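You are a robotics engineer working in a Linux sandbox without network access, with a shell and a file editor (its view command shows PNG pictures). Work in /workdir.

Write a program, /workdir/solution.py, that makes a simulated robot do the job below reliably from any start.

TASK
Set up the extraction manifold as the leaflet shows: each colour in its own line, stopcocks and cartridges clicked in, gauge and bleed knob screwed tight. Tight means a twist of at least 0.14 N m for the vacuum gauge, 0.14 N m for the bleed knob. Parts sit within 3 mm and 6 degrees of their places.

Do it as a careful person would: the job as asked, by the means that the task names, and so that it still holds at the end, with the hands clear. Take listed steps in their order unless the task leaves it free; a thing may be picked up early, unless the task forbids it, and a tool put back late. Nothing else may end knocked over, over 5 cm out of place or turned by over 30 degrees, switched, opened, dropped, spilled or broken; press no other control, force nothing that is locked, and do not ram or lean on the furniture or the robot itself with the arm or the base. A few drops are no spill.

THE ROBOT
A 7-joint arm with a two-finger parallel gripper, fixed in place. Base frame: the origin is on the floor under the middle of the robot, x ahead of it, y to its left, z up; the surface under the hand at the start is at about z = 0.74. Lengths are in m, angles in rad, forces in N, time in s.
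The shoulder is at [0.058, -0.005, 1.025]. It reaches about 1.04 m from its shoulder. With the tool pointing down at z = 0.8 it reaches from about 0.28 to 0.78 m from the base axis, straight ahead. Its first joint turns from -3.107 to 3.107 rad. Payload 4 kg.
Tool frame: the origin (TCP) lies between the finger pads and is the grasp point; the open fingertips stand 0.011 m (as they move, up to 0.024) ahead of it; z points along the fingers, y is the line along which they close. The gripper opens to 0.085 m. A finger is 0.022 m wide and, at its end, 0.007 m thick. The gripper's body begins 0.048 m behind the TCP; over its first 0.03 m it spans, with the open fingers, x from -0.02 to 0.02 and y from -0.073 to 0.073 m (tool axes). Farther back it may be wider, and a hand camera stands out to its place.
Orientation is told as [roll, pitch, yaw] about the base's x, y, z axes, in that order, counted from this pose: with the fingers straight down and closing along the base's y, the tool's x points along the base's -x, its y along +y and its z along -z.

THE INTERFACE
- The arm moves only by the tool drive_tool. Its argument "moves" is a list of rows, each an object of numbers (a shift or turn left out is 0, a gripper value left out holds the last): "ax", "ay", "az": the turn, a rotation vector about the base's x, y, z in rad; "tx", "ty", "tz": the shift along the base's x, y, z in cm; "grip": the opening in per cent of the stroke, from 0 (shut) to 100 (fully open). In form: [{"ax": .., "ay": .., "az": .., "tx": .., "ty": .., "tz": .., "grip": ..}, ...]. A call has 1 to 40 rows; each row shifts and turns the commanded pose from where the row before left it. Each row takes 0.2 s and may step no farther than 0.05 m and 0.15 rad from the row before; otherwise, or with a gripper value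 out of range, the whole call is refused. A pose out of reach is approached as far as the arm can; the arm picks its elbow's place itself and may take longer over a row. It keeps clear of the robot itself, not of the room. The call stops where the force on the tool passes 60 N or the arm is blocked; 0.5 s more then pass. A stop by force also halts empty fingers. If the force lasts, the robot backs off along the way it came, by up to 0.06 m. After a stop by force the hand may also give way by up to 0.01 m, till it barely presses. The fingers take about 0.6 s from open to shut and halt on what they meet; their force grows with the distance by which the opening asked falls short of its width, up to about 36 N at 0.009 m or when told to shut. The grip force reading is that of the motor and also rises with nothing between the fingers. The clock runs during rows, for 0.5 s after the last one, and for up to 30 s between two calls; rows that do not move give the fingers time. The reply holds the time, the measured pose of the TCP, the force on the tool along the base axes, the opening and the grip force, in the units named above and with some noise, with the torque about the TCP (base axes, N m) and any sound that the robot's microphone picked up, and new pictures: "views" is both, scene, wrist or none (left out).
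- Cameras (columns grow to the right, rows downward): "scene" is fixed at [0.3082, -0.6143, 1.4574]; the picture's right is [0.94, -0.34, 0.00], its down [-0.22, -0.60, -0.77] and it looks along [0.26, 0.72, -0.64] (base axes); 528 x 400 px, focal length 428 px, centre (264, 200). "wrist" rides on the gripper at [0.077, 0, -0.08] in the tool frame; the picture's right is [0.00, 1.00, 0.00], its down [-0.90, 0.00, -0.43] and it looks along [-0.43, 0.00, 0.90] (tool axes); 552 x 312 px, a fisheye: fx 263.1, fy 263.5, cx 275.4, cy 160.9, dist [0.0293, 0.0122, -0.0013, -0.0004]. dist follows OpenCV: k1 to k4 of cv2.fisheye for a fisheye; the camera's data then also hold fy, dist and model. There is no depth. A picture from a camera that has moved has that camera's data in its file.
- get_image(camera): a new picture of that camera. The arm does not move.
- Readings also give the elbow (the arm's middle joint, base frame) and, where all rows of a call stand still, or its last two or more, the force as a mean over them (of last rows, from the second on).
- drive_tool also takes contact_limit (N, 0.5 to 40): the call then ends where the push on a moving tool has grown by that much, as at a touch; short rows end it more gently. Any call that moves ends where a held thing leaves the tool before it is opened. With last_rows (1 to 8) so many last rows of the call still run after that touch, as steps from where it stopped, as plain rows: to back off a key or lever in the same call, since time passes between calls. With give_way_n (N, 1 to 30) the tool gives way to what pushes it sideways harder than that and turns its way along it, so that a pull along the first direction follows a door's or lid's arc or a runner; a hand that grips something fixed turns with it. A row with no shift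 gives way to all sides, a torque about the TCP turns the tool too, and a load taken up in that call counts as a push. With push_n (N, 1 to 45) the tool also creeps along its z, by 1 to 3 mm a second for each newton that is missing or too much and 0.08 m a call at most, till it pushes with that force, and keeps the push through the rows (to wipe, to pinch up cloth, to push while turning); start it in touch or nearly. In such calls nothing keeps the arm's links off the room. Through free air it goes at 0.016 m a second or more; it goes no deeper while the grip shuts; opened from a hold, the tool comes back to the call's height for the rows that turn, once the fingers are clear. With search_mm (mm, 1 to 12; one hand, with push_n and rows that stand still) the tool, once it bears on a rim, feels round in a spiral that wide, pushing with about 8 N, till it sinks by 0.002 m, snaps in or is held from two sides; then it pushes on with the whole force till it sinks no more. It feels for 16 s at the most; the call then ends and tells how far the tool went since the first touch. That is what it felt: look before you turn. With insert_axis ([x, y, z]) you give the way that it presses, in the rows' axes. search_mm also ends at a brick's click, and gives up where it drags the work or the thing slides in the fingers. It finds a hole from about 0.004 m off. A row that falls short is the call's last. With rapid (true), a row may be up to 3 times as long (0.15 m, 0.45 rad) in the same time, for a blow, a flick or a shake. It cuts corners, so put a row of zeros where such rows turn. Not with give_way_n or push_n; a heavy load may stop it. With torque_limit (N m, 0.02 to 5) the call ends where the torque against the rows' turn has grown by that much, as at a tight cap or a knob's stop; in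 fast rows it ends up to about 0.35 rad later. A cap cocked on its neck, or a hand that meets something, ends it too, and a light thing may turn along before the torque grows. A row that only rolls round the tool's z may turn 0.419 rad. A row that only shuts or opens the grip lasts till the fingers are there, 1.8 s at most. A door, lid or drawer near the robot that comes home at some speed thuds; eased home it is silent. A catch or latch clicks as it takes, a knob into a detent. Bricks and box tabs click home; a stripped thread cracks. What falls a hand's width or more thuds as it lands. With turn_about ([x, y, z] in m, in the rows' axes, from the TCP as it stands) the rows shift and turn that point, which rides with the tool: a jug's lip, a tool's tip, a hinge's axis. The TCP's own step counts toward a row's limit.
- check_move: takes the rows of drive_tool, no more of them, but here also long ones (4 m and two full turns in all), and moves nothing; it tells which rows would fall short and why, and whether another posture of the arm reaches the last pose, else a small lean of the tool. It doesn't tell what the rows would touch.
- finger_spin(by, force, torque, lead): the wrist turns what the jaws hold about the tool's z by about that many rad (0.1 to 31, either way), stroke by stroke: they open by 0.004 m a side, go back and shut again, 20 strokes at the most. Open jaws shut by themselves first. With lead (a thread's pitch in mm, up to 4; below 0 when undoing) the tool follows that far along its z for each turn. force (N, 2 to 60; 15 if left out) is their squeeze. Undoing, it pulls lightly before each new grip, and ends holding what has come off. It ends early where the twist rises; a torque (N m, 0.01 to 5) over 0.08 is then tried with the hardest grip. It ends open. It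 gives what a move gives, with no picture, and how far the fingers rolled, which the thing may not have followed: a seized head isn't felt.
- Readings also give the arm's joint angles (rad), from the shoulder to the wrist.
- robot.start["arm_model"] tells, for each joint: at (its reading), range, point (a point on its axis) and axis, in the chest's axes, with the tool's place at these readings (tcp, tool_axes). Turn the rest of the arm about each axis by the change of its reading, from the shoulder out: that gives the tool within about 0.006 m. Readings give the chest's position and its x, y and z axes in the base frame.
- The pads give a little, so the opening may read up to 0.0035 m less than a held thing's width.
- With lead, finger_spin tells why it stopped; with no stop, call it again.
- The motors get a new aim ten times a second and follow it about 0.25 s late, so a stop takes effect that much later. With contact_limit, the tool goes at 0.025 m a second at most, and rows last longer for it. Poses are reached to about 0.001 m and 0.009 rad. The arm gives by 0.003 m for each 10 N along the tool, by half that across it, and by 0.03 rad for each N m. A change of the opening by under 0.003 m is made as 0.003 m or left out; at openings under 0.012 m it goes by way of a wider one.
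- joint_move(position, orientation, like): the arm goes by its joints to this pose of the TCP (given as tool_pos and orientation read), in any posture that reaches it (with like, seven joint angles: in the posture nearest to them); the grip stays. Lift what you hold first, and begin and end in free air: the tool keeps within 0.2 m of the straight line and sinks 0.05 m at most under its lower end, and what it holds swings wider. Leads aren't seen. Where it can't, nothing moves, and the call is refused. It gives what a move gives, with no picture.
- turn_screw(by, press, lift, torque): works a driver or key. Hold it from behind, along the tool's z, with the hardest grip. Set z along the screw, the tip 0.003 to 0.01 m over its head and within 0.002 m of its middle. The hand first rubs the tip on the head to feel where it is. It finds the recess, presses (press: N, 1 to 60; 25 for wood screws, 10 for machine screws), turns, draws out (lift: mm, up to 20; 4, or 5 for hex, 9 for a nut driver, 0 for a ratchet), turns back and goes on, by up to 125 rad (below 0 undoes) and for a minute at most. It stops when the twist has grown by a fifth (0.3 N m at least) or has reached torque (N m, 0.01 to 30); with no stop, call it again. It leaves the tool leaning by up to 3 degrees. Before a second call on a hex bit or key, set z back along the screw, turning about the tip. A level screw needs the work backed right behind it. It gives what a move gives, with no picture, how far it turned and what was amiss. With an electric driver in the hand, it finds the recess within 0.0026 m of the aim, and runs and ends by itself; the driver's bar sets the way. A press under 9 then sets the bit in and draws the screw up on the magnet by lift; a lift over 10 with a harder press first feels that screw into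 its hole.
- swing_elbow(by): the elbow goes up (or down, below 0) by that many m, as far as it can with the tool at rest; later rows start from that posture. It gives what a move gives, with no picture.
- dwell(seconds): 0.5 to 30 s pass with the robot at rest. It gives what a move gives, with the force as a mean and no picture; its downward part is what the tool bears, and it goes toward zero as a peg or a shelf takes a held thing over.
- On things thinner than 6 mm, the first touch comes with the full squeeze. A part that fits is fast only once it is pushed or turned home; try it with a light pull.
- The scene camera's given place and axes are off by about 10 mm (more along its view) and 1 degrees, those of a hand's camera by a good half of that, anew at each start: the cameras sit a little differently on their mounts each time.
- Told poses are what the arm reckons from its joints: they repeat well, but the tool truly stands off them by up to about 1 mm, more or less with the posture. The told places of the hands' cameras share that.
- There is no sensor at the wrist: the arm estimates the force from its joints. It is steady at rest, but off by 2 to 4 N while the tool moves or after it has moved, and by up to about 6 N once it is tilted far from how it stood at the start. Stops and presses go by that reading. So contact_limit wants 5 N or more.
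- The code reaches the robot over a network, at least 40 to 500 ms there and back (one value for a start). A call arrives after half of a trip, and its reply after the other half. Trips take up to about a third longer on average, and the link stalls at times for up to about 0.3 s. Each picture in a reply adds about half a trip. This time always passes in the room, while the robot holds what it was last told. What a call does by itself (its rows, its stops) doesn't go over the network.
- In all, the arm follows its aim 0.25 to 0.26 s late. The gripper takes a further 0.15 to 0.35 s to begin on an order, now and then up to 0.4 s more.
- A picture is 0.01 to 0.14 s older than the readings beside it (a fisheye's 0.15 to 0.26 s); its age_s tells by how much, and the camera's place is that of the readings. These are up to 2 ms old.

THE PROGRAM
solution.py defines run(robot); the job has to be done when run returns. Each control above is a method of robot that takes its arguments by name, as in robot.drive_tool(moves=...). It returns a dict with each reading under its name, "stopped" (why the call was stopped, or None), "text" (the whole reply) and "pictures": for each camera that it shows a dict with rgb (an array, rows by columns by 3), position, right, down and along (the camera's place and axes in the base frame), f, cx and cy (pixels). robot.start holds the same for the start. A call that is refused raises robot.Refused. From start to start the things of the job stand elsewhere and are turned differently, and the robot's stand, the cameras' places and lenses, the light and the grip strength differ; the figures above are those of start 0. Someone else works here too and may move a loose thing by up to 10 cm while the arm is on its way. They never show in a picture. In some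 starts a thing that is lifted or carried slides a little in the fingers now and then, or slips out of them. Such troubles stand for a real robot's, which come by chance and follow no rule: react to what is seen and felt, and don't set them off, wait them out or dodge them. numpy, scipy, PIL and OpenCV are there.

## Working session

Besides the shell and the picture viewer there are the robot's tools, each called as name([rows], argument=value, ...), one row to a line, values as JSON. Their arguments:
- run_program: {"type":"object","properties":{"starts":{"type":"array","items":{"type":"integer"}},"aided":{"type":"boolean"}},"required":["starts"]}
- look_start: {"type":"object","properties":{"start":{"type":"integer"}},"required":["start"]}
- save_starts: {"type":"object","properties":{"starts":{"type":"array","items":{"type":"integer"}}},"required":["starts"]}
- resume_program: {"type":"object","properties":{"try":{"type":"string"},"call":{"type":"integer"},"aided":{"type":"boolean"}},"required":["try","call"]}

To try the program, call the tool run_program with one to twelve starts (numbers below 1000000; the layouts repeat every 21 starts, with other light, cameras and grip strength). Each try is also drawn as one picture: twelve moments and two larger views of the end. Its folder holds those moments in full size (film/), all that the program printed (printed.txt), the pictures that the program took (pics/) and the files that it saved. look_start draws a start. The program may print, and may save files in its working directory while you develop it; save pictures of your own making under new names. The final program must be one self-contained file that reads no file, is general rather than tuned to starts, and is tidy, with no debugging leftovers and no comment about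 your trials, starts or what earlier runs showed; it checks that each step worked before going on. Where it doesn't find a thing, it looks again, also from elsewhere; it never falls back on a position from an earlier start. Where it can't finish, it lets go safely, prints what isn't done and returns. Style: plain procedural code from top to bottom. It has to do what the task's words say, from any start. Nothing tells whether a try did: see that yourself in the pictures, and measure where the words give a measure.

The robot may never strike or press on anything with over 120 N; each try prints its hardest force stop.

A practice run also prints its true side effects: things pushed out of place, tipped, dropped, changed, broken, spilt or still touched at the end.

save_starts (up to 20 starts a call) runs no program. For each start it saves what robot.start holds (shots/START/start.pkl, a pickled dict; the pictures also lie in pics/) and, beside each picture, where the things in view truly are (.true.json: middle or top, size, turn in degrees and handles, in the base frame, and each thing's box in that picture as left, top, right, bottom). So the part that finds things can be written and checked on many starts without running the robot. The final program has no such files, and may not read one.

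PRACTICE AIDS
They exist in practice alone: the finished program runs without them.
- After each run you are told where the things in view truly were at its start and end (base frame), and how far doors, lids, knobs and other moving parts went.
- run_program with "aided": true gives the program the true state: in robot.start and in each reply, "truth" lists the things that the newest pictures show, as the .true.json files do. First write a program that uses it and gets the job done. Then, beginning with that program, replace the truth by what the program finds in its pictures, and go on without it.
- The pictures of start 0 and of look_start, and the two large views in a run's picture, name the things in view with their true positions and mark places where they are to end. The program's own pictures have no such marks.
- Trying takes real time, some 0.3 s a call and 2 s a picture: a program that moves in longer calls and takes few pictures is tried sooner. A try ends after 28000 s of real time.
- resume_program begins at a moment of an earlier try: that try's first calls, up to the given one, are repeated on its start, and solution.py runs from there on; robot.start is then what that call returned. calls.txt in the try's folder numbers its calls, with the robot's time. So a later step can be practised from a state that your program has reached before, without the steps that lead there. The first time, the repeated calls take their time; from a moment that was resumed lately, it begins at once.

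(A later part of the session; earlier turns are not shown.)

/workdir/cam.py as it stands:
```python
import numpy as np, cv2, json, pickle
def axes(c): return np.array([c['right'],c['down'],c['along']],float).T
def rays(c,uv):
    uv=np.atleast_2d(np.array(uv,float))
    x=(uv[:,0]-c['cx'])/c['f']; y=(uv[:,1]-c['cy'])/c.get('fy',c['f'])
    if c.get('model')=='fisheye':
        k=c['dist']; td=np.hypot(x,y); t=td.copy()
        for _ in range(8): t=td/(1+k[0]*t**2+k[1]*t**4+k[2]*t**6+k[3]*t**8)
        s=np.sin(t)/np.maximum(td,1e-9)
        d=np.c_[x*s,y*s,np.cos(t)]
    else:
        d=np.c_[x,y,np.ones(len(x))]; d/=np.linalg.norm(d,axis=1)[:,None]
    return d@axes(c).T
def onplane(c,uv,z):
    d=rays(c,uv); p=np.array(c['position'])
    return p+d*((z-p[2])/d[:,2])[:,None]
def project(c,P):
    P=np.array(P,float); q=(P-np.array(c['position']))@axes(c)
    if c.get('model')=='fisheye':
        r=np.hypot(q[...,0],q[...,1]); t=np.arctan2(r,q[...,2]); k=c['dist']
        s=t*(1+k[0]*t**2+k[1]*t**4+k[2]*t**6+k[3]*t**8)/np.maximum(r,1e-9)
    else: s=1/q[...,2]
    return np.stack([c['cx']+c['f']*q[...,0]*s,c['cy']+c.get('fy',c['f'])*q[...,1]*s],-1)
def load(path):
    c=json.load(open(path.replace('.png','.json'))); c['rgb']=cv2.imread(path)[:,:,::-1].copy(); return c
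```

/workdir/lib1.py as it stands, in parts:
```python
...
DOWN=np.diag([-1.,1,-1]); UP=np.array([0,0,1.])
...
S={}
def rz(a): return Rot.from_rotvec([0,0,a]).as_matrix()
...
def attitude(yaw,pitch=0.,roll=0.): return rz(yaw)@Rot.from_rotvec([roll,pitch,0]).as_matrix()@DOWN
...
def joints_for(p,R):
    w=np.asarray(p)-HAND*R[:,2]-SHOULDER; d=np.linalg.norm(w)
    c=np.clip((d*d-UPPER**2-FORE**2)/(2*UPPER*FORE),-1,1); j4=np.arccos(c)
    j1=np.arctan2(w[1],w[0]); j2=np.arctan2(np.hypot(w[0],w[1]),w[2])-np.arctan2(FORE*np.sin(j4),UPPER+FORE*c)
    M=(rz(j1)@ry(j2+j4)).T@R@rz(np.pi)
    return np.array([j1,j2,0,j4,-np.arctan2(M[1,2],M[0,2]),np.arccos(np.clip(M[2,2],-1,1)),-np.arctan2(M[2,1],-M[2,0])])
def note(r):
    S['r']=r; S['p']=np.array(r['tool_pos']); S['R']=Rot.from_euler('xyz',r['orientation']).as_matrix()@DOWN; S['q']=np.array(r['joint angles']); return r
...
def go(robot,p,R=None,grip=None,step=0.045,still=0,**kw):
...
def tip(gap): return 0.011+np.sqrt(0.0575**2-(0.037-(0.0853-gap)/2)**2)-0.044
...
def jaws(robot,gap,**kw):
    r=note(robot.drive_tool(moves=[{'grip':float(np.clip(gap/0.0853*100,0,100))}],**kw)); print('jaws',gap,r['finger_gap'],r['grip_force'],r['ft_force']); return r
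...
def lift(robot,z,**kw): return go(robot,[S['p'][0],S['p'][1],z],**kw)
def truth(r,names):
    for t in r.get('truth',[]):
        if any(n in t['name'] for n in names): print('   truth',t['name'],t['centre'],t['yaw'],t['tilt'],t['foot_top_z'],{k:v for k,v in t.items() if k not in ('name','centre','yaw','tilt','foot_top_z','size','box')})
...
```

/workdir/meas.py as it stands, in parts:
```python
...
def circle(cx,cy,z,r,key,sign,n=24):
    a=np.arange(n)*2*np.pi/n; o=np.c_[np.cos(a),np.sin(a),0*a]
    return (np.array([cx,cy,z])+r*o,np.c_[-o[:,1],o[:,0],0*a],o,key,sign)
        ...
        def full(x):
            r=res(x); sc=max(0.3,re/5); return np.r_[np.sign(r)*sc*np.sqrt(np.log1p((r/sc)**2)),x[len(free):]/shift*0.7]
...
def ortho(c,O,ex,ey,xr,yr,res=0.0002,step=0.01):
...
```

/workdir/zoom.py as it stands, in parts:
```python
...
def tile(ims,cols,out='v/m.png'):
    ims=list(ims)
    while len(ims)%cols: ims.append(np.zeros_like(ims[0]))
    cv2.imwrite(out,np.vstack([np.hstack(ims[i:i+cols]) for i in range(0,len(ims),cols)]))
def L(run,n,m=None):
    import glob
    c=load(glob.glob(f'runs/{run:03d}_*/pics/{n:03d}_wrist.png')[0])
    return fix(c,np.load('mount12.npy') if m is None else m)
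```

View /workdir/v/m.png

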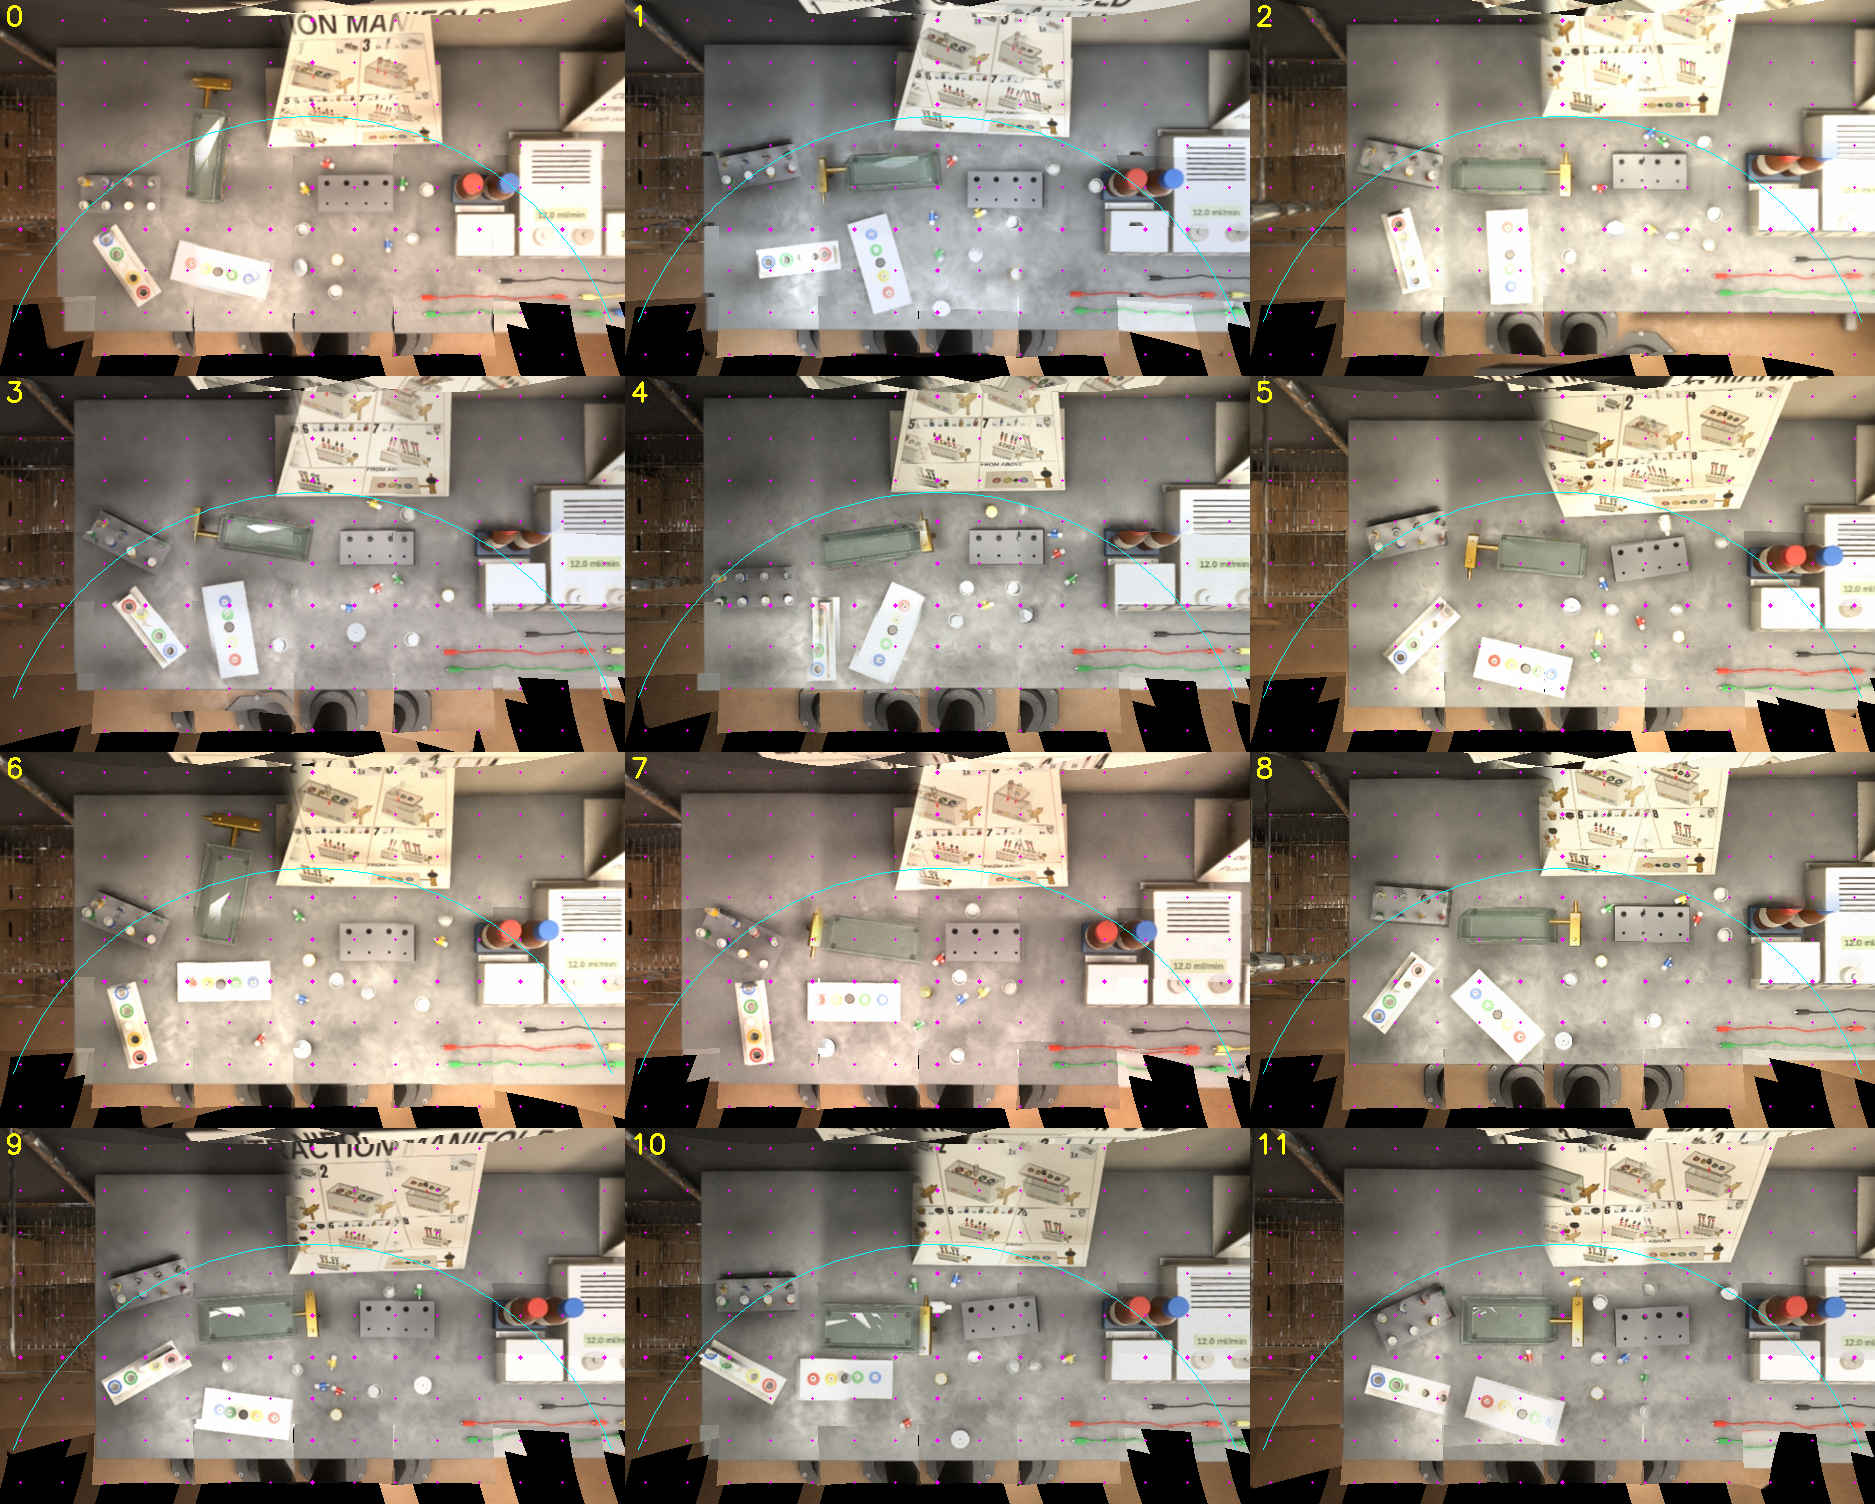

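```bash
cd /workdir
cat > ex.py <<'E'
def run(robot):
    note(robot.start); S['v']=True
    print([ (j['range']) for j in robot.start['arm_model']['joints']] if 'joints' in robot.start['arm_model'] else robot.start['arm_model'])
    r=robot.check_move(moves=[{'az':0.14}]*30); print({k:v for k,v in r.items() if k!='text'}); print(r['text'])
    r=robot.check_move(moves=[{'az':-0.14}]*30); print(r['text'])
    r=robot.check_move(moves=[{'tx':20},{'tx':20},{'tx':20}]); print(r['text'])
    yaw=np.radians(-5); c=np.array([0.71,0.253,0])-rz(yaw)@[.0315,.010,0]
    g=np.array([0.0,-0.0425,0.82+tip(0.004)])
    R=attitude(yaw+np.pi); p=c+rz(yaw)@g
    q=p+[0,0,0.1]
    r=note(robot.joint_move(position=q.tolist(),orientation=Rot.from_matrix(R@DOWN).as_euler('xyz').tolist(),like=joints_for(q,R).tolist())); print(r['text'],joints_for(q,R),S['p']-q)
    jaws(robot,0.025); go(robot,p,R,step=0.02,views='wrist'); r=jaws(robot,0,views='wrist'); truth(r,['glass'])
    c1=np.array([0.61,0.19,0]); y1=np.radians(-65)
    for k in range(1,5):
        y=yaw+(y1-yaw)*k/4; r=go(robot,c+(c1-c)*k/4+rz(y)@g,attitude(y+np.pi),step=0.005,views='wrist'); truth(r,['glass']); print(np.degrees(y),c+(c1-c)*k/4+rz(y)@[.0315,.010,0],r['torque'])
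    jaws(robot,0.025); r=lift(robot,0.96,views='wrist'); truth(r,['glass'])
E
cat lib1.py ex.py > solution.py
```

```text
(no output)
```

run_program(starts=[0], aided=true)

```text
start 0: the program ran to its end; ended at 26 s after 13 calls; force stops 0; side effects: none; picture: runs/018_start0/film.png
truly, at the start (base frame, m): glass vacuum chamber middle [0.71, 0.253, 0.794], turned -5.0 degrees; tube carrier middle [0.412, 0.443, 0.783], turned 34.0 degrees; chamber lid middle [0.4, 0.221, 0.76], turned -104.0 degrees; collection tube middle [0.609, 0.431, 0.784], turned -91.0 degrees; sample cup middle [0.482, -0.249, 0.764], turned -78.0 degrees; collection tube middle [0.611, 0.523, 0.784], turned -91.0 degrees; sample cup middle [0.357, -0.059, 0.764], turned -176.0 degrees; collection tube middle [0.608, 0.385, 0.784], turned -91.0 degrees; sample cup middle [0.507, 0.013, 0.764], turned 62.0 degrees; collection tube middle [0.61, 0.477, 0.784], turned -91.0 degrees; sample cup middle [0.597, -0.285, 0.764], turned 108.0 degrees; stopcock middle [0.662, -0.04, 0.746], turned -13.0 degrees; sorbent cartridge middle [0.56, 0.386, 0.779], turned -91.0 degrees; stopcock middle [0.599, 0.015, 0.746], turned 122.0 degrees; sorbent cartridge middle [0.561, 0.432, 0.779], turned -91.0 degrees; stopcock middle [0.615, -0.225, 0.746], turned -94.0 degrees
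truly, at the end (base frame, m): glass vacuum chamber middle [0.635, 0.167, 0.794], turned -61.0 degrees; tube carrier middle [0.412, 0.443, 0.783], turned 34.0 degrees; chamber lid middle [0.4, 0.221, 0.76], turned -104.0 degrees; collection tube middle [0.609, 0.431, 0.784], turned -91.0 degrees; sample cup middle [0.482, -0.249, 0.764], turned -78.0 degrees; sample cup middle [0.357, -0.059, 0.764], turned -176.0 degrees; collection tube middle [0.608, 0.385, 0.784], turned -91.0 degrees; sample cup middle [0.507, 0.013, 0.764], turned 62.0 degrees; sample cup middle [0.597, -0.285, 0.764], turned 108.0 degrees; stopcock middle [0.622, -0.081, 0.751], turned 7.0 degrees; sorbent cartridge middle [0.56, 0.386, 0.779], turned -91.0 degrees; stopcock middle [0.581, 0.007, 0.746], turned 97.0 degrees; sorbent cartridge middle [0.561, 0.432, 0.779], turned -91.0 degrees; stopcock middle [0.615, -0.225, 0.746], turned -94.0 degrees; sorbent cartridge middle [0.563, 0.524, 0.779], turned -91.0 degrees; stopcock middle [0.465, -0.187, 0.746], turned -85.0 degrees
row 11: joint 6, 7 at its end (1 is at the shoulder); short by 0.001 m and 0.122 rad; another posture of the arm reaches the last pose)
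every row is in reach
would fall short: row 2, 3 (row 2: joint 4 at its end (1 is at the shoulder); short by 0.131 m and 0.0 rad; no clear posture reaches the last pose from here)
clock: 9.3
tool_pos: [0.6743, 0.2034, 0.9445]
orientation: [-0.002, 0.004, 3.056]
ft_force: [2.2, -2.8, 1.6]
torque: [0.21, 0.44, -0.14]
finger_gap: 0.0853
grip_force: 0.0
joint angles: [0.311, 0.913, -0.024, 0.749, 0.019, 1.477, -0.412]
elbow: [0.3788, 0.0962, 1.282]
chest position: [-0.0, 0.0001, 1.0248]
chest axes: [[1.0, 0.0, 0.0], [0.0, 1.0, 0.0], [0.0, 0.0, 1.0]] [ 0.3199  0.9158  0.      0.7415 -0.      1.4843 -0.4072] [ 0.0003 -0.      0.0001]
jaws 0.025 0.0244 0.1 [2.2, -2.9, 1.8]
go [0.674  0.2034 0.8444] err mm [-0.6 -0.   0.6] mrad [-2.  3. -5.] q [ 0.31  0.98 -0.02  0.92  0.02  1.24 -0.42] F [2.5, -0.3, 1.5] gap 0.0244   t 12.7
jaws 0 0.008 35.7 [3.5, 3.2, 0.0]
   truth glass vacuum chamber [0.71, 0.253, 0.794] -5.0 0 [0.74, 0.848] {}
go [0.6463 0.1919 0.8444] err mm [4.2 0.3 1. ] mrad [-3. -9. 12.] q [ 0.33  0.91  0.04  1.09 -0.02  1.14 -0.64] F [9.8, 0.3, 3.1] gap 0.008   t 16.2
   truth glass vacuum chamber [0.698, 0.228, 0.794] -19.0 0 [0.74, 0.848] {}
-20.000000000000004 [0.6938 0.2305 0.    ] [0.33, 0.35, 0.43]
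go [0.6195 0.1831 0.8444] err mm [ 1.7 -2.1  1.5] mrad [ 3.  1. -3.] q [ 0.36  0.84  0.09  1.23 -0.08  1.08 -0.86] F [11.7, -3.7, 0.4] gap 0.008   t 18.4
   truth glass vacuum chamber [0.677, 0.203, 0.794] -35.0 0 [0.74, 0.848] {}
-35.00000000000001 [0.6754 0.208  0.    ] [0.2, 0.21, 0.15]
go [0.5944 0.1766 0.8444] err mm [ 1.2 -2.   1.4] mrad [ 3. -3.  1.] q [ 0.4   0.78  0.16  1.36 -0.14  1.01 -1.08] F [11.1, -4.5, 5.9] gap 0.008   t 20.3
   truth glass vacuum chamber [0.655, 0.182, 0.794] -50.0 0 [0.74, 0.848] {}
-50.00000000000001 [0.6548 0.1862 0.    ] [0.39, 0.46, 0.61]
go [0.5715 0.172  0.8444] err mm [ 1.9 -1.3  1.7] mrad [ 11. -12.   9.] q [ 0.44  0.73  0.22  1.47 -0.19  0.95 -1.29] F [12.5, -5.3, 5.5] gap 0.0097   t 22.0
   truth glass vacuum chamber [0.634, 0.167, 0.795] -61.0 1 [0.74, 0.85] {}
-65.0 [0.6324 0.1657 0.    ] [0.33, 0.15, 0.67]
jaws 0.025 0.0252 0.0 [2.5, 0.6, -0.1]
go [0.5744 0.1714 0.96  ] err mm [-8.8  3.3 -3.3] mrad [  2.   4. -45.] q [ 0.48  0.61  0.26  1.31 -0.16  1.24 -1.39] F [1.0, -0.6, 1.2] gap 0.0248   t 25.4
   truth glass vacuum chamber [0.635, 0.167, 0.794] -61.0 0 [0.74, 0.848] {}
```

```bash
cd /workdir && head -c 4200 runs/018*/printed.txt
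```

```text
{'at': [-0.37943, 0.42446, -1.07006, 1.58424, 0.38293, 1.36171, 2.41327], 'range': [[-3.05433, 3.05433], [-2.19911, 2.19911], [-3.05433, 3.05433], [0.03491, 2.53073], [-3.05433, 3.05433], [-2.04204, 2.04204], [-3.05433, 3.05433]], 'point': [[0.06, 0.0, -0.1284], [0.058, -0.005, 0.0], [0.1361, -0.043, 0.1917], [0.213, -0.0704, 0.3857], [0.3607, 0.0709, 0.3443], [0.4375, 0.1403, 0.3221], [0.4376, 0.1396, 0.1546]], 'axis': [[0.0, 0.0, 1.0], [0.3704, 0.9289, 0.0], [-0.3825, 0.1525, -0.9113], [-0.5647, 0.742, 0.3612], [-0.7261, -0.6548, 0.2099], [-0.6704, 0.742, -0.0045], [-0.0012, 0.005, 1.0]], 'slides': [False, False, False, False, False, False, False], 'tcp': [0.4378, 0.1389, 0.0126], 'tool_axes': [[-1.0, -0.0065, -0.0012], [-0.0065, 1.0, -0.005], [0.0012, -0.005, -1.0]]}
{'stopped': None, 'would fall short': 'row 11, 12, 13, 14, 15, 16, 17, 18, 19, 20, 21, 22, 23, 24, 25, 26, 27, 28, 29, 30 (row 11: joint 6, 7 at its end (1 is at the shoulder); short by 0.001 m and 0.122 rad; another posture of the arm reaches the last pose)', 'truth': [{'name': 'glass vacuum chamber', 'centre': [0.71, 0.253, 0.794], 'size': [0.279, 0.118, 0.108], 'yaw': -5.0, 'tilt': 0, 'foot_top_z': [0.74, 0.848]}, {'name': 'tube carrier', 'centre': [0.412, 0.443, 0.783], 'size': [0.197, 0.069, 0.086], 'yaw': 34.0, 'tilt': 0, 'foot_top_z': [0.74, 0.826]}, {'name': 'chamber lid', 'centre': [0.4, 0.221, 0.76], 'size': [0.224, 0.096, 0.041], 'yaw': -104.0, 'tilt': 0, 'foot_top_z': [0.74, 0.781]}, {'name': 'collection tube', 'centre': [0.609, 0.431, 0.784], 'size': [0.016, 0.016, 0.08], 'yaw': -91.0, 'tilt': 0, 'foot_top_z': [0.744, 0.824]}, {'name': 'sample cup', 'centre': [0.482, -0.249, 0.764], 'size': [0.029, 0.029, 0.048], 'yaw': -78.0, 'tilt': 0, 'foot_top_z': [0.74, 0.788]}, {'name': 'collection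 tube', 'centre': [0.611, 0.523, 0.784], 'size': [0.016, 0.016, 0.08], 'yaw': -91.0, 'tilt': 0, 'foot_top_z': [0.744, 0.824]}, {'name': 'sample cup', 'centre': [0.357, -0.059, 0.764], 'size': [0.029, 0.029, 0.048], 'yaw': -176.0, 'tilt': 0, 'foot_top_z': [0.74, 0.788]}, {'name': 'collection tube', 'centre': [0.608, 0.385, 0.784], 'size': [0.016, 0.016, 0.08], 'yaw': -91.0, 'tilt': 0, 'foot_top_z': [0.744, 0.824]}, {'name': 'sample cup', 'centre': [0.507, 0.013, 0.764], 'size': [0.029, 0.029, 0.048], 'yaw': 62.0, 'tilt': 0, 'foot_top_z': [0.74, 0.788]}, {'name': 'collection tube', 'centre': [0.61, 0.477, 0.784], 'size': [0.016, 0.016, 0.08], 'yaw': -91.0, 'tilt': 0, 'foot_top_z': [0.744, 0.824]}, {'name': 'sample cup', 'centre': [0.597, -0.285, 0.764], 'size': [0.029, 0.029, 0.048], 'yaw': 108.0, 'tilt': 0, 'foot_top_z': [0.74, 0.788]}, {'name': 'stopcock', 'centre': [0.662, -0.04, 0.746], 'size': [0.014, 0.021, 0.035], 'yaw': -13.0, 'tilt': 90, 'foot_top_z': [0.736, 0.756]}, {'name': 'sorbent cartridge', 'centre': [0.56, 0.386, 0.779], 'size': [0.016, 0.016, 0.07], 'yaw': -91.0, 'tilt': 0, 'foot_top_z': [0.744, 0.814]}, {'name': 'stopcock', 'centre': [0.599, 0.015, 0.746], 'size': [0.014, 0.021, 0.035], 'yaw': 122.0, 'tilt': 90, 'foot_top_z': [0.736, 0.756]}, {'name': 'sorbent cartridge', 'centre': [0.561, 0.432, 0.779], 'size': [0.016, 0.016, 0.07], 'yaw': -91.0, 'tilt': 0, 'foot_top_z': [0.744, 0.814]}, {'name': 'stopcock', 'centre': [0.615, -0.225, 0.746], 'size': [0.014, 0.021, 0.035], 'yaw': -94.0, 'tilt': 90, 'foot_top_z': [0.736, 0.756]}], 'pictures': {}}
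would fall short: row 11, 12, 13, 14, 15, 16, 17, 18, 19, 20, 21, 22, 23, 24, 25, 26, 27, 28, 29, 30 (row 11: joint 6, 7 at its end (1 is at the shoulder); short by 0.001 m and 0.122 rad; another posture of the arm reaches the last pose)
every row is in reach
would fall short: row 2, 3 (row 2: joint 4 at its end (1 is at the shoulder); short by 0.131 m and 0.0 rad; no clear posture reaches the last pose from here)
clock: 9.3
tool_pos: [0.6743, 0.2034, 0.9445]
orientation: [-0.002, 0.004, 3.056]
ft_force: [2.2, -2.8, 1.6]
torque: [0.21, 0.44, -0.14]
finger_gap: 0.0853
grip_force: 0.0
joint angles: [0.311, 0.913, -0.024, 0.749, 0.019, 1.477, -0.412]
elbow: [0.3788, 0.0962, 1.282]
chest position: [-0.0, 0.0001, 1.0248]
chest axes: [[1.0, 0.0, 0.0], [0.0, 1.0, 0.0], [0.0, 0.0, 1.0]] [ 0.3199  0.9158  0.     
```

```bash
cd /workdir
df -h /workdir | tail -1; nproc; free -g | head -2; python3 - <<'E'
from meas import *
import glob
def side(c,P,zr,w=0.02,res=0.00025):
    d=np.array(P)-c['position'][:2]; d/=np.linalg.norm(d)
    im=ortho(c,[P[0],P[1],0],[d[1],-d[0],0],[0,0,1],(-w,w),zr,res)
    return im
ims=[]
def best(P,z,runs,n):
    out=[]
    for run in runs:
        for f in sorted(glob.glob(f'runs/{run:03d}_*/pics/*wrist.json')):
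            k=int(f.split('/')[-1][:3]); c=L(run,k); q=np.r_[P,z]; u=project(c,q); d=q-c['position']; r=np.linalg.norm(d)
            if 20<u[0]<530 and 30<u[1]<200: out.append((r/ (np.hypot(d[0],d[1])/r)**2,run,k))
    return sorted(out)[:n]
for P in [(.650,.291),(.602,.286),(.636,.428)]:
    for _,run,k in best(P,.8,(4,6,12),3): ims.append(side(L(run,k),P,(0.735,0.835))); print(P,run,k)
tile(ims,9)
E
```

```text
/dev/vda        252G  1.8G   80G   3% /
2
               total        used        free      shared  buff/cache   available
Mem:               3           0           3           0           0           3
(0.65, 0.291) 4 34
(0.65, 0.291) 12 90
(0.65, 0.291) 4 21
(0.602, 0.286) 4 34
(0.602, 0.286) 12 90
(0.602, 0.286) 4 21
(0.636, 0.428) 4 34
(0.636, 0.428) 12 90
(0.636, 0.428) 12 89
```

View /workdir/v/m.png

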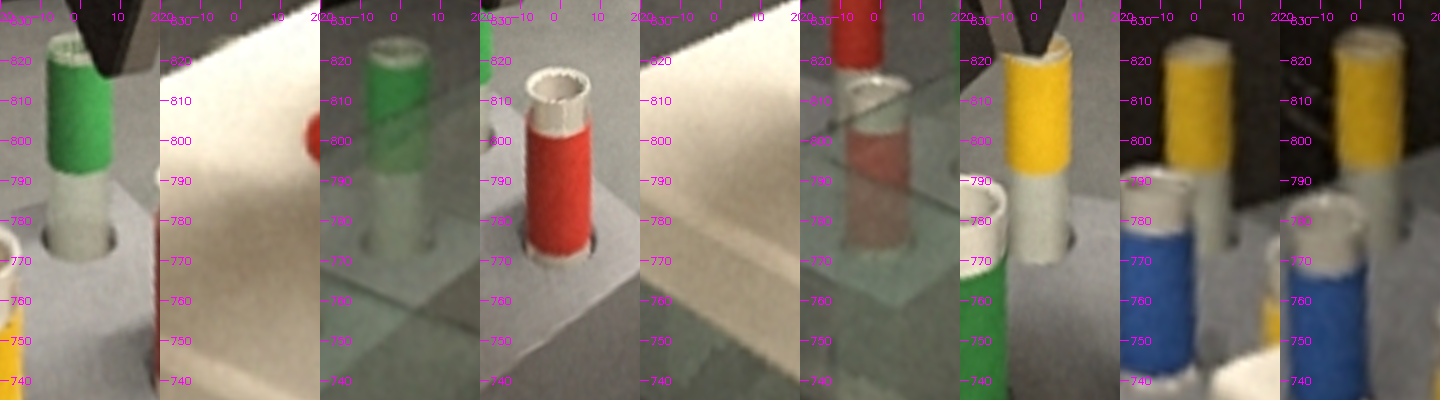

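```bash
mkdir -p /workdir/src && cd /workdir && cat > src/a_shapes.py <<'E'
"""Sets up the extraction manifold as its leaflet shows.

Every thing is described by a few cylinders and boxes. The same description serves to find
it in the hand camera's pictures (by fitting its edges) and to keep the hand clear of it.
Poses are 4 x 4 matrices; a part's origin is the middle of its foot, its z points up.
"""
import itertools

import cv2
import numpy as np
from scipy.spatial.transform import Rotation

TABLE = 0.74
UP = np.array([0.0, 0.0, 1.0])

# What a surface looks like. Where two meet, the earlier one tells what edge to look for.
RED, YELLOW, GREEN, BLUE, DARK, BRIGHT, PALE, PLAIN, GLASS = range(9)
COLOURS = ("red", "yellow", "green", "blue")
HUES = ((0, 24), (46, 24), (130, 55), (220, 40))    # middle and half width, degrees
LINES = (-0.072, -0.032, 0.032, 0.072)              # along the chamber, in the colours' order
STUDS = {"bleed knob": (0.1603, -0.036), "gauge": (0.1603, 0.032)}


class Stuck(Exception):
    """A step that can't be done."""


# ---------------------------------------------------------------- poses

def pose(x=0.0, y=0.0, z=0.0, yaw=0.0, pitch=0.0):
    """A shift, then a turn about z, then a turn about the new y."""
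    c, s, cp, sp = np.cos(yaw), np.sin(yaw), np.cos(pitch), np.sin(pitch)
    return np.array([[c * cp, -s, c * sp, x], [s * cp, c, s * sp, y], [-sp, 0, cp, z], [0, 0, 0, 1.0]])


def screw(step):
    """The pose of a shift (step[:3]) and a rotation vector (step[3:])."""
    T = pose(*step[:3])
    T[:3, :3] = cv2.Rodrigues(np.array(step[3:], float))[0]
    return T


def unscrew(T):
    return np.r_[T[:3, 3], Rotation.from_matrix(T[:3, :3]).as_rotvec()]


def inverse(T):
    back = np.eye(4)
    back[:3, :3], back[:3, 3] = T[:3, :3].T, -T[:3, :3].T @ T[:3, 3]
    return back


def apply(T, points):
    return np.asarray(points) @ T[:3, :3].T + T[:3, 3]


def raised(T, height):
    return pose(z=height) @ T


def yaw_of(T):
    """The turn about the vertical, told by the y axis, which leaning leaves level."""
    return np.arctan2(-T[0, 1], T[1, 1])


def wrap(angle):
    return (angle + np.pi) % (2 * np.pi) - np.pi


def apart(A, B):
    return np.linalg.norm(A[:3, 3] - B[:3, 3])


# ---------------------------------------------------------------- shapes

def cylinder(radius, z0, z1, look, x=0.0, y=0.0, frame=np.eye(4)):
    return frame @ pose(x, y, (z0 + z1) / 2), (radius, radius, (z1 - z0) / 2), True, look


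def disc(radius, z, look, x=0.0, y=0.0):
    return cylinder(radius, z - 0.0001, z + 0.0001, look, x, y)


def box(x0, x1, y0, y1, z0, z1, look, frame=np.eye(4)):
    low, high = np.array([x0, y0, z0]), np.array([x1, y1, z1])
    return frame @ pose(*(low + high) / 2), abs(high - low) / 2, False, look


def solids(pieces):
    """Pieces as arrays: their frames, half sizes, whether they are round, and looks."""
    return tuple(np.array(column) for column in zip(*pieces))


def placed(shape, T):
    return (T @ shape[0],) + shape[1:]


def joined(shapes):
    return tuple(np.concatenate(column) for column in zip(*shapes))


def picked(shape, which):
    return tuple(column[which] for column in shape)


def shape_of(kind, colour=None):
    lines = list(enumerate(LINES))
    along_x, along_y = pose(pitch=np.pi / 2), pose(yaw=np.pi / 2, pitch=np.pi / 2)
    if kind == "chamber":
        pieces = [box(-.108, .108, s * .0365, s * .0445, 0, .108, GLASS) for s in (-1, 1)]
        pieces += [box(s * .100, s * .108, -.0445, .0445, 0, .108, GLASS) for s in (-1, 1)]
        pieces += [disc(.007, .0005, DARK, s * .0952, t * .0321) for s in (-1, 1) for t in (-1, 1)]
        pieces += [box(x - .014, x + .014, -.0447, -.0445, .0158, .0273, c) for c, x in lines]
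        pieces += [cylinder(.004, .0805, .0905, YELLOW, *xy) for xy in STUDS.values()]
        pieces += [box(.150, .171, -.0495, .045, .0626, .0805, YELLOW),
                   cylinder(.005, .108, .150, YELLOW, frame=pose(z=.0715) @ along_x),
                   cylinder(.004, .045, .069, YELLOW, frame=pose(.1603, 0, .0715) @ along_y),
                   cylinder(.005, 0, .0626, YELLOW, .1603, 0)]
    elif kind == "carrier":
        pieces = [box(-.0985, .0985, -.0345, .0345, 0, .006, PLAIN),
                  box(-.0985, .0985, -.018, .018, .006, .0422, PLAIN), cylinder(.009, .0422, .086, PLAIN)]
        pieces += [disc(.0157, .0424, c, x) for c, x in lines] + [disc(.0103, .0425, PLAIN, x) for x in LINES]
    elif kind == "lid":
        pieces = [box(-.098, .098, -.0345, .0345, 0, .007, PLAIN), box(-.112, .112, -.048, .048, .007, .0182, PLAIN),
                  box(-.112, .112, -.048, .048, .0182, .0184, BRIGHT), cylinder(.011, .0185, .041, DARK)]
        for c, x in lines:
            pieces += [disc(.01425, .0185, c, x), cylinder(.006, .0186, .027, PALE, x), disc(.0022, .027, DARK, x)]
    elif kind == "tube":
        pieces = [cylinder(.0075, 0, .052, PALE), cylinder(.008, .052, .0795, colour), disc(.0076, .0798, PALE)]
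    elif kind == "cartridge":
        pieces = [cylinder(.002, 0, .008, PALE), cylinder(.007, .008, .032, PALE),
                  cylinder(.008, .032, .062, colour), cylinder(.0075, .062, .070, PALE)]
    elif kind == "stopcock":
        pieces = [cylinder(.002, 0, .008, PALE), cylinder(.007, .008, .025, colour), cylinder(.006, .025, .035, PALE),
                  cylinder(.003, -.0115, 0, PALE, frame=pose(z=.0165) @ along_y),
                  box(-.0025, .0025, -.014, -.0115, .0095, .0235, colour), disc(.0022, .035, DARK)]
    elif kind == "cup":
        pieces = [cylinder(.005, 0, .02, PLAIN), cylinder(.0142, .02, .0478, PALE),
                  disc(.015, .0479, BRIGHT), disc(.0128, .048, PALE)]
    elif kind == "gauge":
        pieces = [cylinder(.010, 0, .012, PLAIN), cylinder(.020, .012, .0279, DARK), disc(.017, .028, BRIGHT)]
    elif kind == "bleed knob":
        pieces = [cylinder(.010, 0, .012, YELLOW), cylinder(.0135, .012, .025, YELLOW)]
    elif kind == "holder":
        pieces = [box(-.089, .089, -.044, .044, 0, .0179, PLAIN)]
        pieces += [disc(r, .018, DARK, x, y) for x in (-.069, -.023, .023, .069)
                   for y, r in ((-.024, .003), (.024, .0066))]
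    elif kind == "leaflet":
        pieces = [box(0, .004, -.21, .21, 0, .297, BRIGHT, pose(pitch=0.49))]
    elif kind == "apparatus":
        pieces = [cylinder(.02, .17, .19, RED), cylinder(.02, .17, .19, BLUE, 0, -.07)]
    return solids(pieces)


def distances(shape, points):
    """How far each point lies outside each piece (points by pieces)."""
    frames, halves, rounds, _ = shape
    local = np.einsum("npi,pij->npj", points[:, None] - frames[:, :3, 3], frames[:, :3, :3], optimize=True)
    out = abs(local) - halves
    out[:, rounds, 0] = np.hypot(local[:, rounds, 0], local[:, rounds, 1]) - halves[rounds, 0]
    out[:, rounds, 1] = -1
    return np.linalg.norm(np.maximum(out, 0), axis=2) + np.minimum(out.max(2), 0)


def cast(shape, eye, targets):
    """The piece that each ray from the eye meets first (-1: none), and where (1: at the target)."""
    frames, halves, rounds, _ = shape
    start = np.einsum("pi,pij->pj", eye - frames[:, :3, 3], frames[:, :3, :3])
    way = ((targets - eye) @ frames[:, :3, :3]) + 1e-12
    start, halves = start[:, None], halves[:, None]
    one, other = (-halves - start) / way, (halves - start) / way
    enter, leave = np.minimum(one, other).max(2), np.maximum(one, other).min(2)
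    a, b = (way[..., :2] ** 2).sum(2), (way * start)[..., :2].sum(2)
    square = b * b - a * ((start[..., :2] ** 2).sum(2) - halves[..., 0] ** 2)
    root = np.sqrt(np.maximum(square, 0))
    enter[rounds] = np.maximum(enter, (-b - root) / a)[rounds]
    leave[rounds] = np.where(square > 0, np.minimum(leave, (root - b) / a), -1)[rounds]
    enter[(enter > leave) | (enter < 0)] = np.inf
    depth = enter.min(0)
    return np.where(np.isfinite(depth), enter.argmin(0), -1), depth


def outlines(shape, eye):
    """Points along the pieces' edges as the eye sees them, with tangents and their piece."""
    found = []
    for i, (frame, half, is_round, look) in enumerate(zip(*shape)):
        if look == GLASS:
            continue
        local_eye = apply(inverse(frame), eye)
        spacing = 0.012 * np.linalg.norm(local_eye)
        levels = (half[2],) if half[2] < 0.0005 else (half[2], -half[2])
        strokes = []
        if is_round:
            count = int(np.clip(6.3 * half[0] / spacing, 8, 32))
            turn = np.arange(count) * 2 * np.pi / count
            c, s, zero = np.cos(turn), np.sin(turn), np.zeros(count)
            for z in levels:
                found.append((apply(frame, np.c_[half[0] * c, half[0] * s, zero + z]),
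                              np.c_[-s, c, zero] @ frame[:3, :3].T, np.full(count, i)))
            spread = np.arccos(min(1, half[0] / np.hypot(*local_eye[:2])))
            for side in np.arctan2(local_eye[1], local_eye[0]) + np.array([-spread, spread]):
                strokes.append(((half[0] * np.cos(side), half[0] * np.sin(side), 0), 2))
        else:
            for s in (-1, 1):
                strokes += [((0, s * half[1], z), 0) for z in levels] + [((s * half[0], 0, z), 1) for z in levels]
                strokes += [((s * half[0], t * half[1], 0), 2) for t in (-1, 1)]
        for middle, axis in strokes:
            count = int(min(2 * half[axis] / spacing, 14))
            if count:
                steps = ((np.arange(count) + 0.5) / count * 2 - 1)[:, None] * half[axis] * np.eye(3)[axis]
                found.append((apply(frame, middle + steps), np.tile(frame[:3, axis], (count, 1)), np.full(count, i)))
    return joined(found)


def edges(shape, eye):
    """The edges that show: points, a step across each, and the look that the step leaves."""
    points, tangents, owner = outlines(shape, eye)
    across = np.cross(tangents, points - eye)
    across *= 0.0003 / (np.linalg.norm(across, axis=1)[:, None] + 1e-12)
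    opaque = np.flatnonzero(shape[3] != GLASS)
    piece, depth = cast(picked(shape, opaque), eye, np.r_[points - across, points + across])
    piece, depth = np.where(piece < 0, -1, opaque[piece]).reshape(2, -1), depth.reshape(2, -1)
    looks = np.where(piece < 0, PLAIN, shape[3][piece])
    own = piece == owner
    shows = (own[0] != own[1]) & (np.where(own[0], depth[1], depth[0]) > 0.985) & (looks[0] != looks[1])
    across[looks[1] < looks[0]] *= -1
    return points[shows], across[shows], looks.min(0)[shows]


# ---------------------------------------------------------------- the hand

OPEN = 0.0853
CAMERA = np.array([0.077, 0.0, -0.08])
SIGHT = np.array([-0.432, 0.0, 0.902])


def fingertip(gap):
    """How far the fingertips stand ahead of the TCP."""
    return np.sqrt(0.0575 ** 2 - (0.037 - (OPEN - gap) / 2) ** 2) - 0.033


def fingers(gap):
    """The fingers in the tool's frame."""
    tip, pieces = fingertip(gap), []
    for side in (-1, 1):
        for width, thickness, front, back in ((.011, .008, 0, .018), (.012, .015, .018, .032), (.0145, .032, .032, .075)):
            pieces.append(box(-width, width, side * gap / 2, side * (gap / 2 + thickness), tip - back, tip - front, PLAIN))
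    return solids(pieces)
E
cat > src/b_vision.py <<'E'


# ---------------------------------------------------------------- pictures

def develop(raw, tool, gap):
    """A hand camera's picture as layers (the four colours, lightness) with its pose."""
    rgb = raw["rgb"].astype(np.float32) / 255
    sample = rgb[10:200:3, 40:-40:3].reshape(-1, 3)
    sample = sample[(sample.min(1) > 0.15) & (sample.max(1) < 0.95)]
    gain = np.ones(3, np.float32)
    for tolerance in (0.3, 0.12, 0.06):
        shown = sample * gain
        grey = sample[np.ptp(shown, axis=1) < tolerance * shown.max(1)]
        if len(grey) > 50:
            gain = np.median(grey.max(1)[:, None] / grey, axis=0)
    rgb = cv2.GaussianBlur(np.minimum(rgb * gain, 1), (0, 0), 0.6)
    hue, saturation, value = cv2.split(cv2.cvtColor(rgb, cv2.COLOR_RGB2HSV))
    layers = [saturation * value * np.clip(2 - 2 * abs((hue - middle + 180) % 360 - 180) / width, 0, 1)
              for middle, width in HUES]
    u, _, vt = np.linalg.svd(np.array([raw["right"], raw["down"], raw["along"]], float).T)
    told = pose(*raw["position"])
    told[:3, :3] = u @ vt
    return {"layers": np.array(layers + [rgb.mean(2)], np.float32), "told": told, "pose": told, "tool": tool,
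            "fingers": placed(fingers(gap), tool), "dist": raw["dist"],
            "focal": np.array([raw["f"], raw["fy"]]), "centre": np.array([raw["cx"], raw["cy"]])}


def project(picture, points):
    q = apply(inverse(picture["pose"]), points)
    radius = np.hypot(q[..., 0], q[..., 1]) + 1e-9
    angle = np.arctan2(radius, q[..., 2])
    a2, (k1, k2, k3, k4) = np.minimum(angle * angle, 2), picture["dist"]
    bent = angle * (1 + a2 * (k1 + a2 * (k2 + a2 * (k3 + a2 * k4))))
    return picture["centre"] + picture["focal"] * q[..., :2] * (bent / radius)[..., None]


def framed(picture, pixels, border=4):
    height, width = picture["layers"].shape[1:]
    u, v = pixels[..., 0], pixels[..., 1]
    return ((u > border) & (u < width - border) & (v > border) & (v < height - border)
            & (np.hypot(u - width / 2, v - height / 2) < 0.52 * width))


def measure(picture, shape, reach, blockers):
    """Looks for the shape's edges within reach (pixels).

    Gives their points, their offsets in pixels, the offsets' change with the points, and
    whether an edge was found.
    """
    eye = picture["pose"][:3, 3]
    points, across, looks = edges(shape, eye)
    pixels = project(picture, points)
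    normal = project(picture, points + across) - pixels
    length = np.linalg.norm(normal, axis=1)[:, None]
    normal /= length
    free = framed(picture, pixels)
    for side in (-1.5, 1.5):
        free &= cast(joined([picture["fingers"]] + blockers), eye, points + side * across / length)[1] > 1
    points, looks, pixels, normal = points[free], looks[free], pixels[free], normal[free]
    if not len(points):
        return points, np.zeros(0), points, np.zeros(0, bool)
    steps = np.arange(-reach - 1, reach + 1.01, 0.5)
    where = (pixels[:, None] + steps[:, None] * normal[:, None]).astype(np.float32)
    height, width = picture["layers"].shape[1:]
    rows = np.clip(where[..., 1], 0, height - 1) + (np.minimum(looks, DARK) * height)[:, None].astype(np.float32)
    profile = cv2.remap(picture["layers"].reshape(-1, width), where[..., 0], rows, cv2.INTER_LINEAR,
                        borderMode=cv2.BORDER_REPLICATE)
    drop, steps = profile[:, :-2] - profile[:, 2:], steps[1:-1]
    drop[looks == DARK] *= -1
    drop[looks == PALE] = abs(drop[looks == PALE])
    peaks = (drop[:, 1:-1] >= drop[:, :-2]) & (drop[:, 1:-1] >= drop[:, 2:])
    best = (peaks * drop[:, 1:-1] / (1 + (steps[1:-1] / reach) ** 2)).argmax(1) + 1
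    each = np.arange(len(best))
    before, peak, after = (drop[each, best + k] for k in (-1, 0, 1))
    offsets = steps[best] + 0.25 * np.clip((after - before) / (2 * peak - before - after + 1e-6), -1, 1)
    found = peaks[each, best - 1] & (peak > 0.02)
    slopes = np.stack([((project(picture, points + 1e-4 * axis) - pixels) * normal).sum(1) / 1e-4
                       for axis in np.eye(3)], 1)
    return points, offsets, slopes, found


def equations(sighting, frame, reach):
    """Weighted rows that tell the sighting's offsets from a small screw in the frame."""
    points, offsets, slopes, found = sighting
    slopes = slopes @ frame[:3, :3]
    rows = np.c_[slopes, np.cross(apply(inverse(frame), points), slopes)]
    weight = found * np.sqrt(min(1, 40 / max(found.sum(), 1))) / max(0.4, reach / 4)
    return rows * weight[:, None], offsets * weight, found


def solve(rows, offsets, spreads, so_far):
    """The step that explains most of the offsets, keeping the sum of steps within its spreads."""
    trust, step = np.ones(len(offsets)), np.zeros(len(spreads))
    scale = 1.5 * np.median(abs(offsets[offsets != 0])) if offsets.any() else 1
    for shrink in (1, 0.8, 0.6, 0.5):
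        trust = 1 / (1 + ((offsets - rows @ step) / max(scale * shrink * 2, 0.3)) ** 2)
        scaled = rows * spreads
        step = spreads * np.linalg.solve(scaled.T @ (scaled * trust[:, None]) + np.eye(len(spreads)),
                                         scaled.T @ (trust * offsets) - so_far / np.maximum(spreads, 1e-9))
    return step


def fit(shape, T, pictures, spreads, frame=None, reaches=(6, 4, 2.5, 1.5), blockers=()):
    """Moves the shape from T onto its edges in the pictures.

    The spreads tell how far it may shift along and turn about the axes of the frame (by default
    upright ones through its origin). Gives the pose and the share of its edges that were met.
    """
    frame = pose(*T[:3, 3], yaw_of(T)) if frame is None else frame
    spreads, total, start = np.array(spreads, float), np.zeros(6), inverse(frame) @ T
    for reach in reaches:
        here = frame @ screw(total)
        sightings = [measure(p, placed(shape, here @ start), reach, list(blockers)) for p in pictures]
        rows, offsets, _ = joined([equations(s, pose(*here[:3, 3]) @ screw(np.r_[0, 0, 0, unscrew(frame)[3:]]), reach)
                                   for s in sightings])
        if len(offsets) < 8:
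            return T, 0.0
        total = total + solve(rows, offsets, spreads, total)
    _, offsets, _, found = joined(sightings)
    return frame @ screw(total) @ start, np.mean(found & (abs(offsets) < 0.9))
E
cat > dev.py <<'E'
import glob,json,sys,time,pickle
def use(*names):
    g=sys._getframe(1).f_globals
    for n in names: exec(compile(open(f'/workdir/src/{n}.py').read(),n,'exec'),g)
use('a_shapes','b_vision')
np.set_printoptions(precision=4,suppress=True,linewidth=170)
NOM=np.eye(4); NOM[:3,3]=CAMERA; NOM[:3,:3]=np.array([[0,1,0],[-0.902,0,-0.432],[-0.432,0,0.902]]).T
def pic(f,gap=OPEN,mount=None):
    raw=json.load(open(f.replace('.png','.json'))); raw['rgb']=cv2.imread(f)[:,:,::-1].copy()
    p=develop(raw,np.eye(4),gap); p['tool']=p['told']@inverse(NOM); p['fingers']=placed(fingers(gap),p['tool']); p['rgb']=raw['rgb']
    if mount is not None: p['pose']=p['told']@screw(mount)
    return p
M12=np.load('/workdir/mount12.npy')
def P(run,n,gap=OPEN,mount=M12): return pic(glob.glob(f'/workdir/runs/{run:03d}_*/pics/{n:03d}_wrist.png')[0],gap,mount)
def overlay(p,shapes,size=400,margin=12,blockers=[],text=''):
    ms=[measure(p,s,1.5,blockers) for s in shapes]; pts=np.concatenate([m[0] for m in ms]); good=np.concatenate([m[3]&(abs(m[1])<.9) for m in ms])
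    uv=project(p,pts) if len(pts) else np.array([[0,0],[552,312.]])
    c=(uv.min(0)+uv.max(0))/2; h=np.ptp(uv,axis=0).max()/2+margin; k=size/(2*h)
    A=np.array([[k,0,size/2-k*c[0]],[0,k,size/2-k*c[1]]]); im=cv2.warpAffine(p['rgb'][:,:,::-1].copy(),A,(size,size),flags=cv2.INTER_CUBIC)
    for u,g in zip(uv@A[:,:2].T+A[:,2],good): cv2.circle(im,tuple(u.round().astype(int).tolist()),1,(255,255,0) if g else (255,0,255),-1)
    cv2.putText(im,text,(3,12),0,0.42,(0,0,0),3); cv2.putText(im,text,(3,12),0,0.42,(0,255,255),1)
    return im
def tile(ims,cols,out='/workdir/v/m.png'):
    ims=list(ims)
    while len(ims)%cols: ims.append(np.zeros_like(ims[0]))
    cv2.imwrite(out,np.vstack([np.hstack(ims[i:i+cols]) for i in range(0,len(ims),cols)]))
def lying(x,y,z,hub,roll,mid): return pose(x,y,z,hub,np.pi/2)@pose(z=-mid,yaw=roll)
E
cat > t1.py <<'E'
from dev import *
D=np.radians
items=[('chamber',None,pose(.560,.1187,.74,D(-87.06))),('carrier',None,pose(.3876,.3226,.74,D(-174.6))),('lid',None,pose(.3936,.1385,.74,D(-105.4))),('holder',None,pose(.6004,-.1871,.74,D(-93.3))),
('tube',GREEN,pose(.650,.291,.744)),('cartridge',RED,pose(.602,.286,.744)),('cup',None,pose(.406,-.2,.74)),('gauge',None,pose(.4325,-.092,.74)),('bleed knob',None,pose(.517,-.166,.74))]
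ps=[pic(f,OPEN,M12) for f in sorted(glob.glob('runs/006*/pics/*wrist.png')) if int(f.split('/')[-1][:3])<29]+[pic(f,OPEN,M12) for f in sorted(glob.glob('runs/004*/pics/*wrist.png'))]
ims=[]
for k,c,T in items:
    sh=shape_of(k,c); q=T[:3,3]+[0,0,.03]; big=k in('chamber','lid','carrier','holder')
    order=sorted(ps,key=lambda p:np.linalg.norm(p['pose'][:3,3]-q)*(1+(np.linalg.norm(project(p,q)-[275,140])/(120 if big else 250))**2))
    for p in order[:2]:
        t=time.time(); F,s=fit(sh,T,[p],[.01,.01,0,0,0,.1 if big else 0]); print(k,((F-T)[:3,3]*1000).round(1),np.degrees(wrap(yaw_of(F)-yaw_of(T))).round(2),round(s,2),round(time.time()-t,3))
        ims.append(overlay(p,[placed(sh,F)],size=310,text=f'{k} {s:.2f}'))
tile(ims,6)
E
python3 t1.py
```

```text
chamber [ 0.1 -0.5  0. ] -0.03 0.82 0.028
chamber [0.5 0.8 0. ] 0.04 0.36 0.025
carrier [0.6 1.  0. ] 0.15 0.86 0.022
carrier [ 0.3 -0.   0. ] 0.06 0.91 0.02
lid [ 0.  -0.2  0. ] 0.0 0.57 0.029
lid [-0.2 -0.   0. ] -0.03 0.63 0.03
holder [ 0.1 -0.3  0. ] 0.42 1.0 0.012
holder [-0.1 -0.   0. ] -0.0 0.98 0.012
tube [-0.   0.1  0. ] 0.0 0.51 0.007
tube [-0.9  0.8  0. ] 0.0 0.57 0.007
cartridge [ 1.  -0.1  0. ] 0.0 0.55 0.009
cartridge [-0.7  0.7  0. ] 0.0 0.24 0.007
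cup [1.7 0.2 0. ] 0.0 0.8 0.008
cup [0. 0. 0.] 0.0 0.0 0.002
gauge [2.4 1.4 0. ] 0.0 0.7 0.007
gauge [1.8 1.  0. ] 0.0 0.1 0.007
bleed knob [ 0.6 -0.5  0. ] 0.0 0.88 0.007
bleed knob [ 0.  -0.8  0. ] 0.0 0.66 0.006
```

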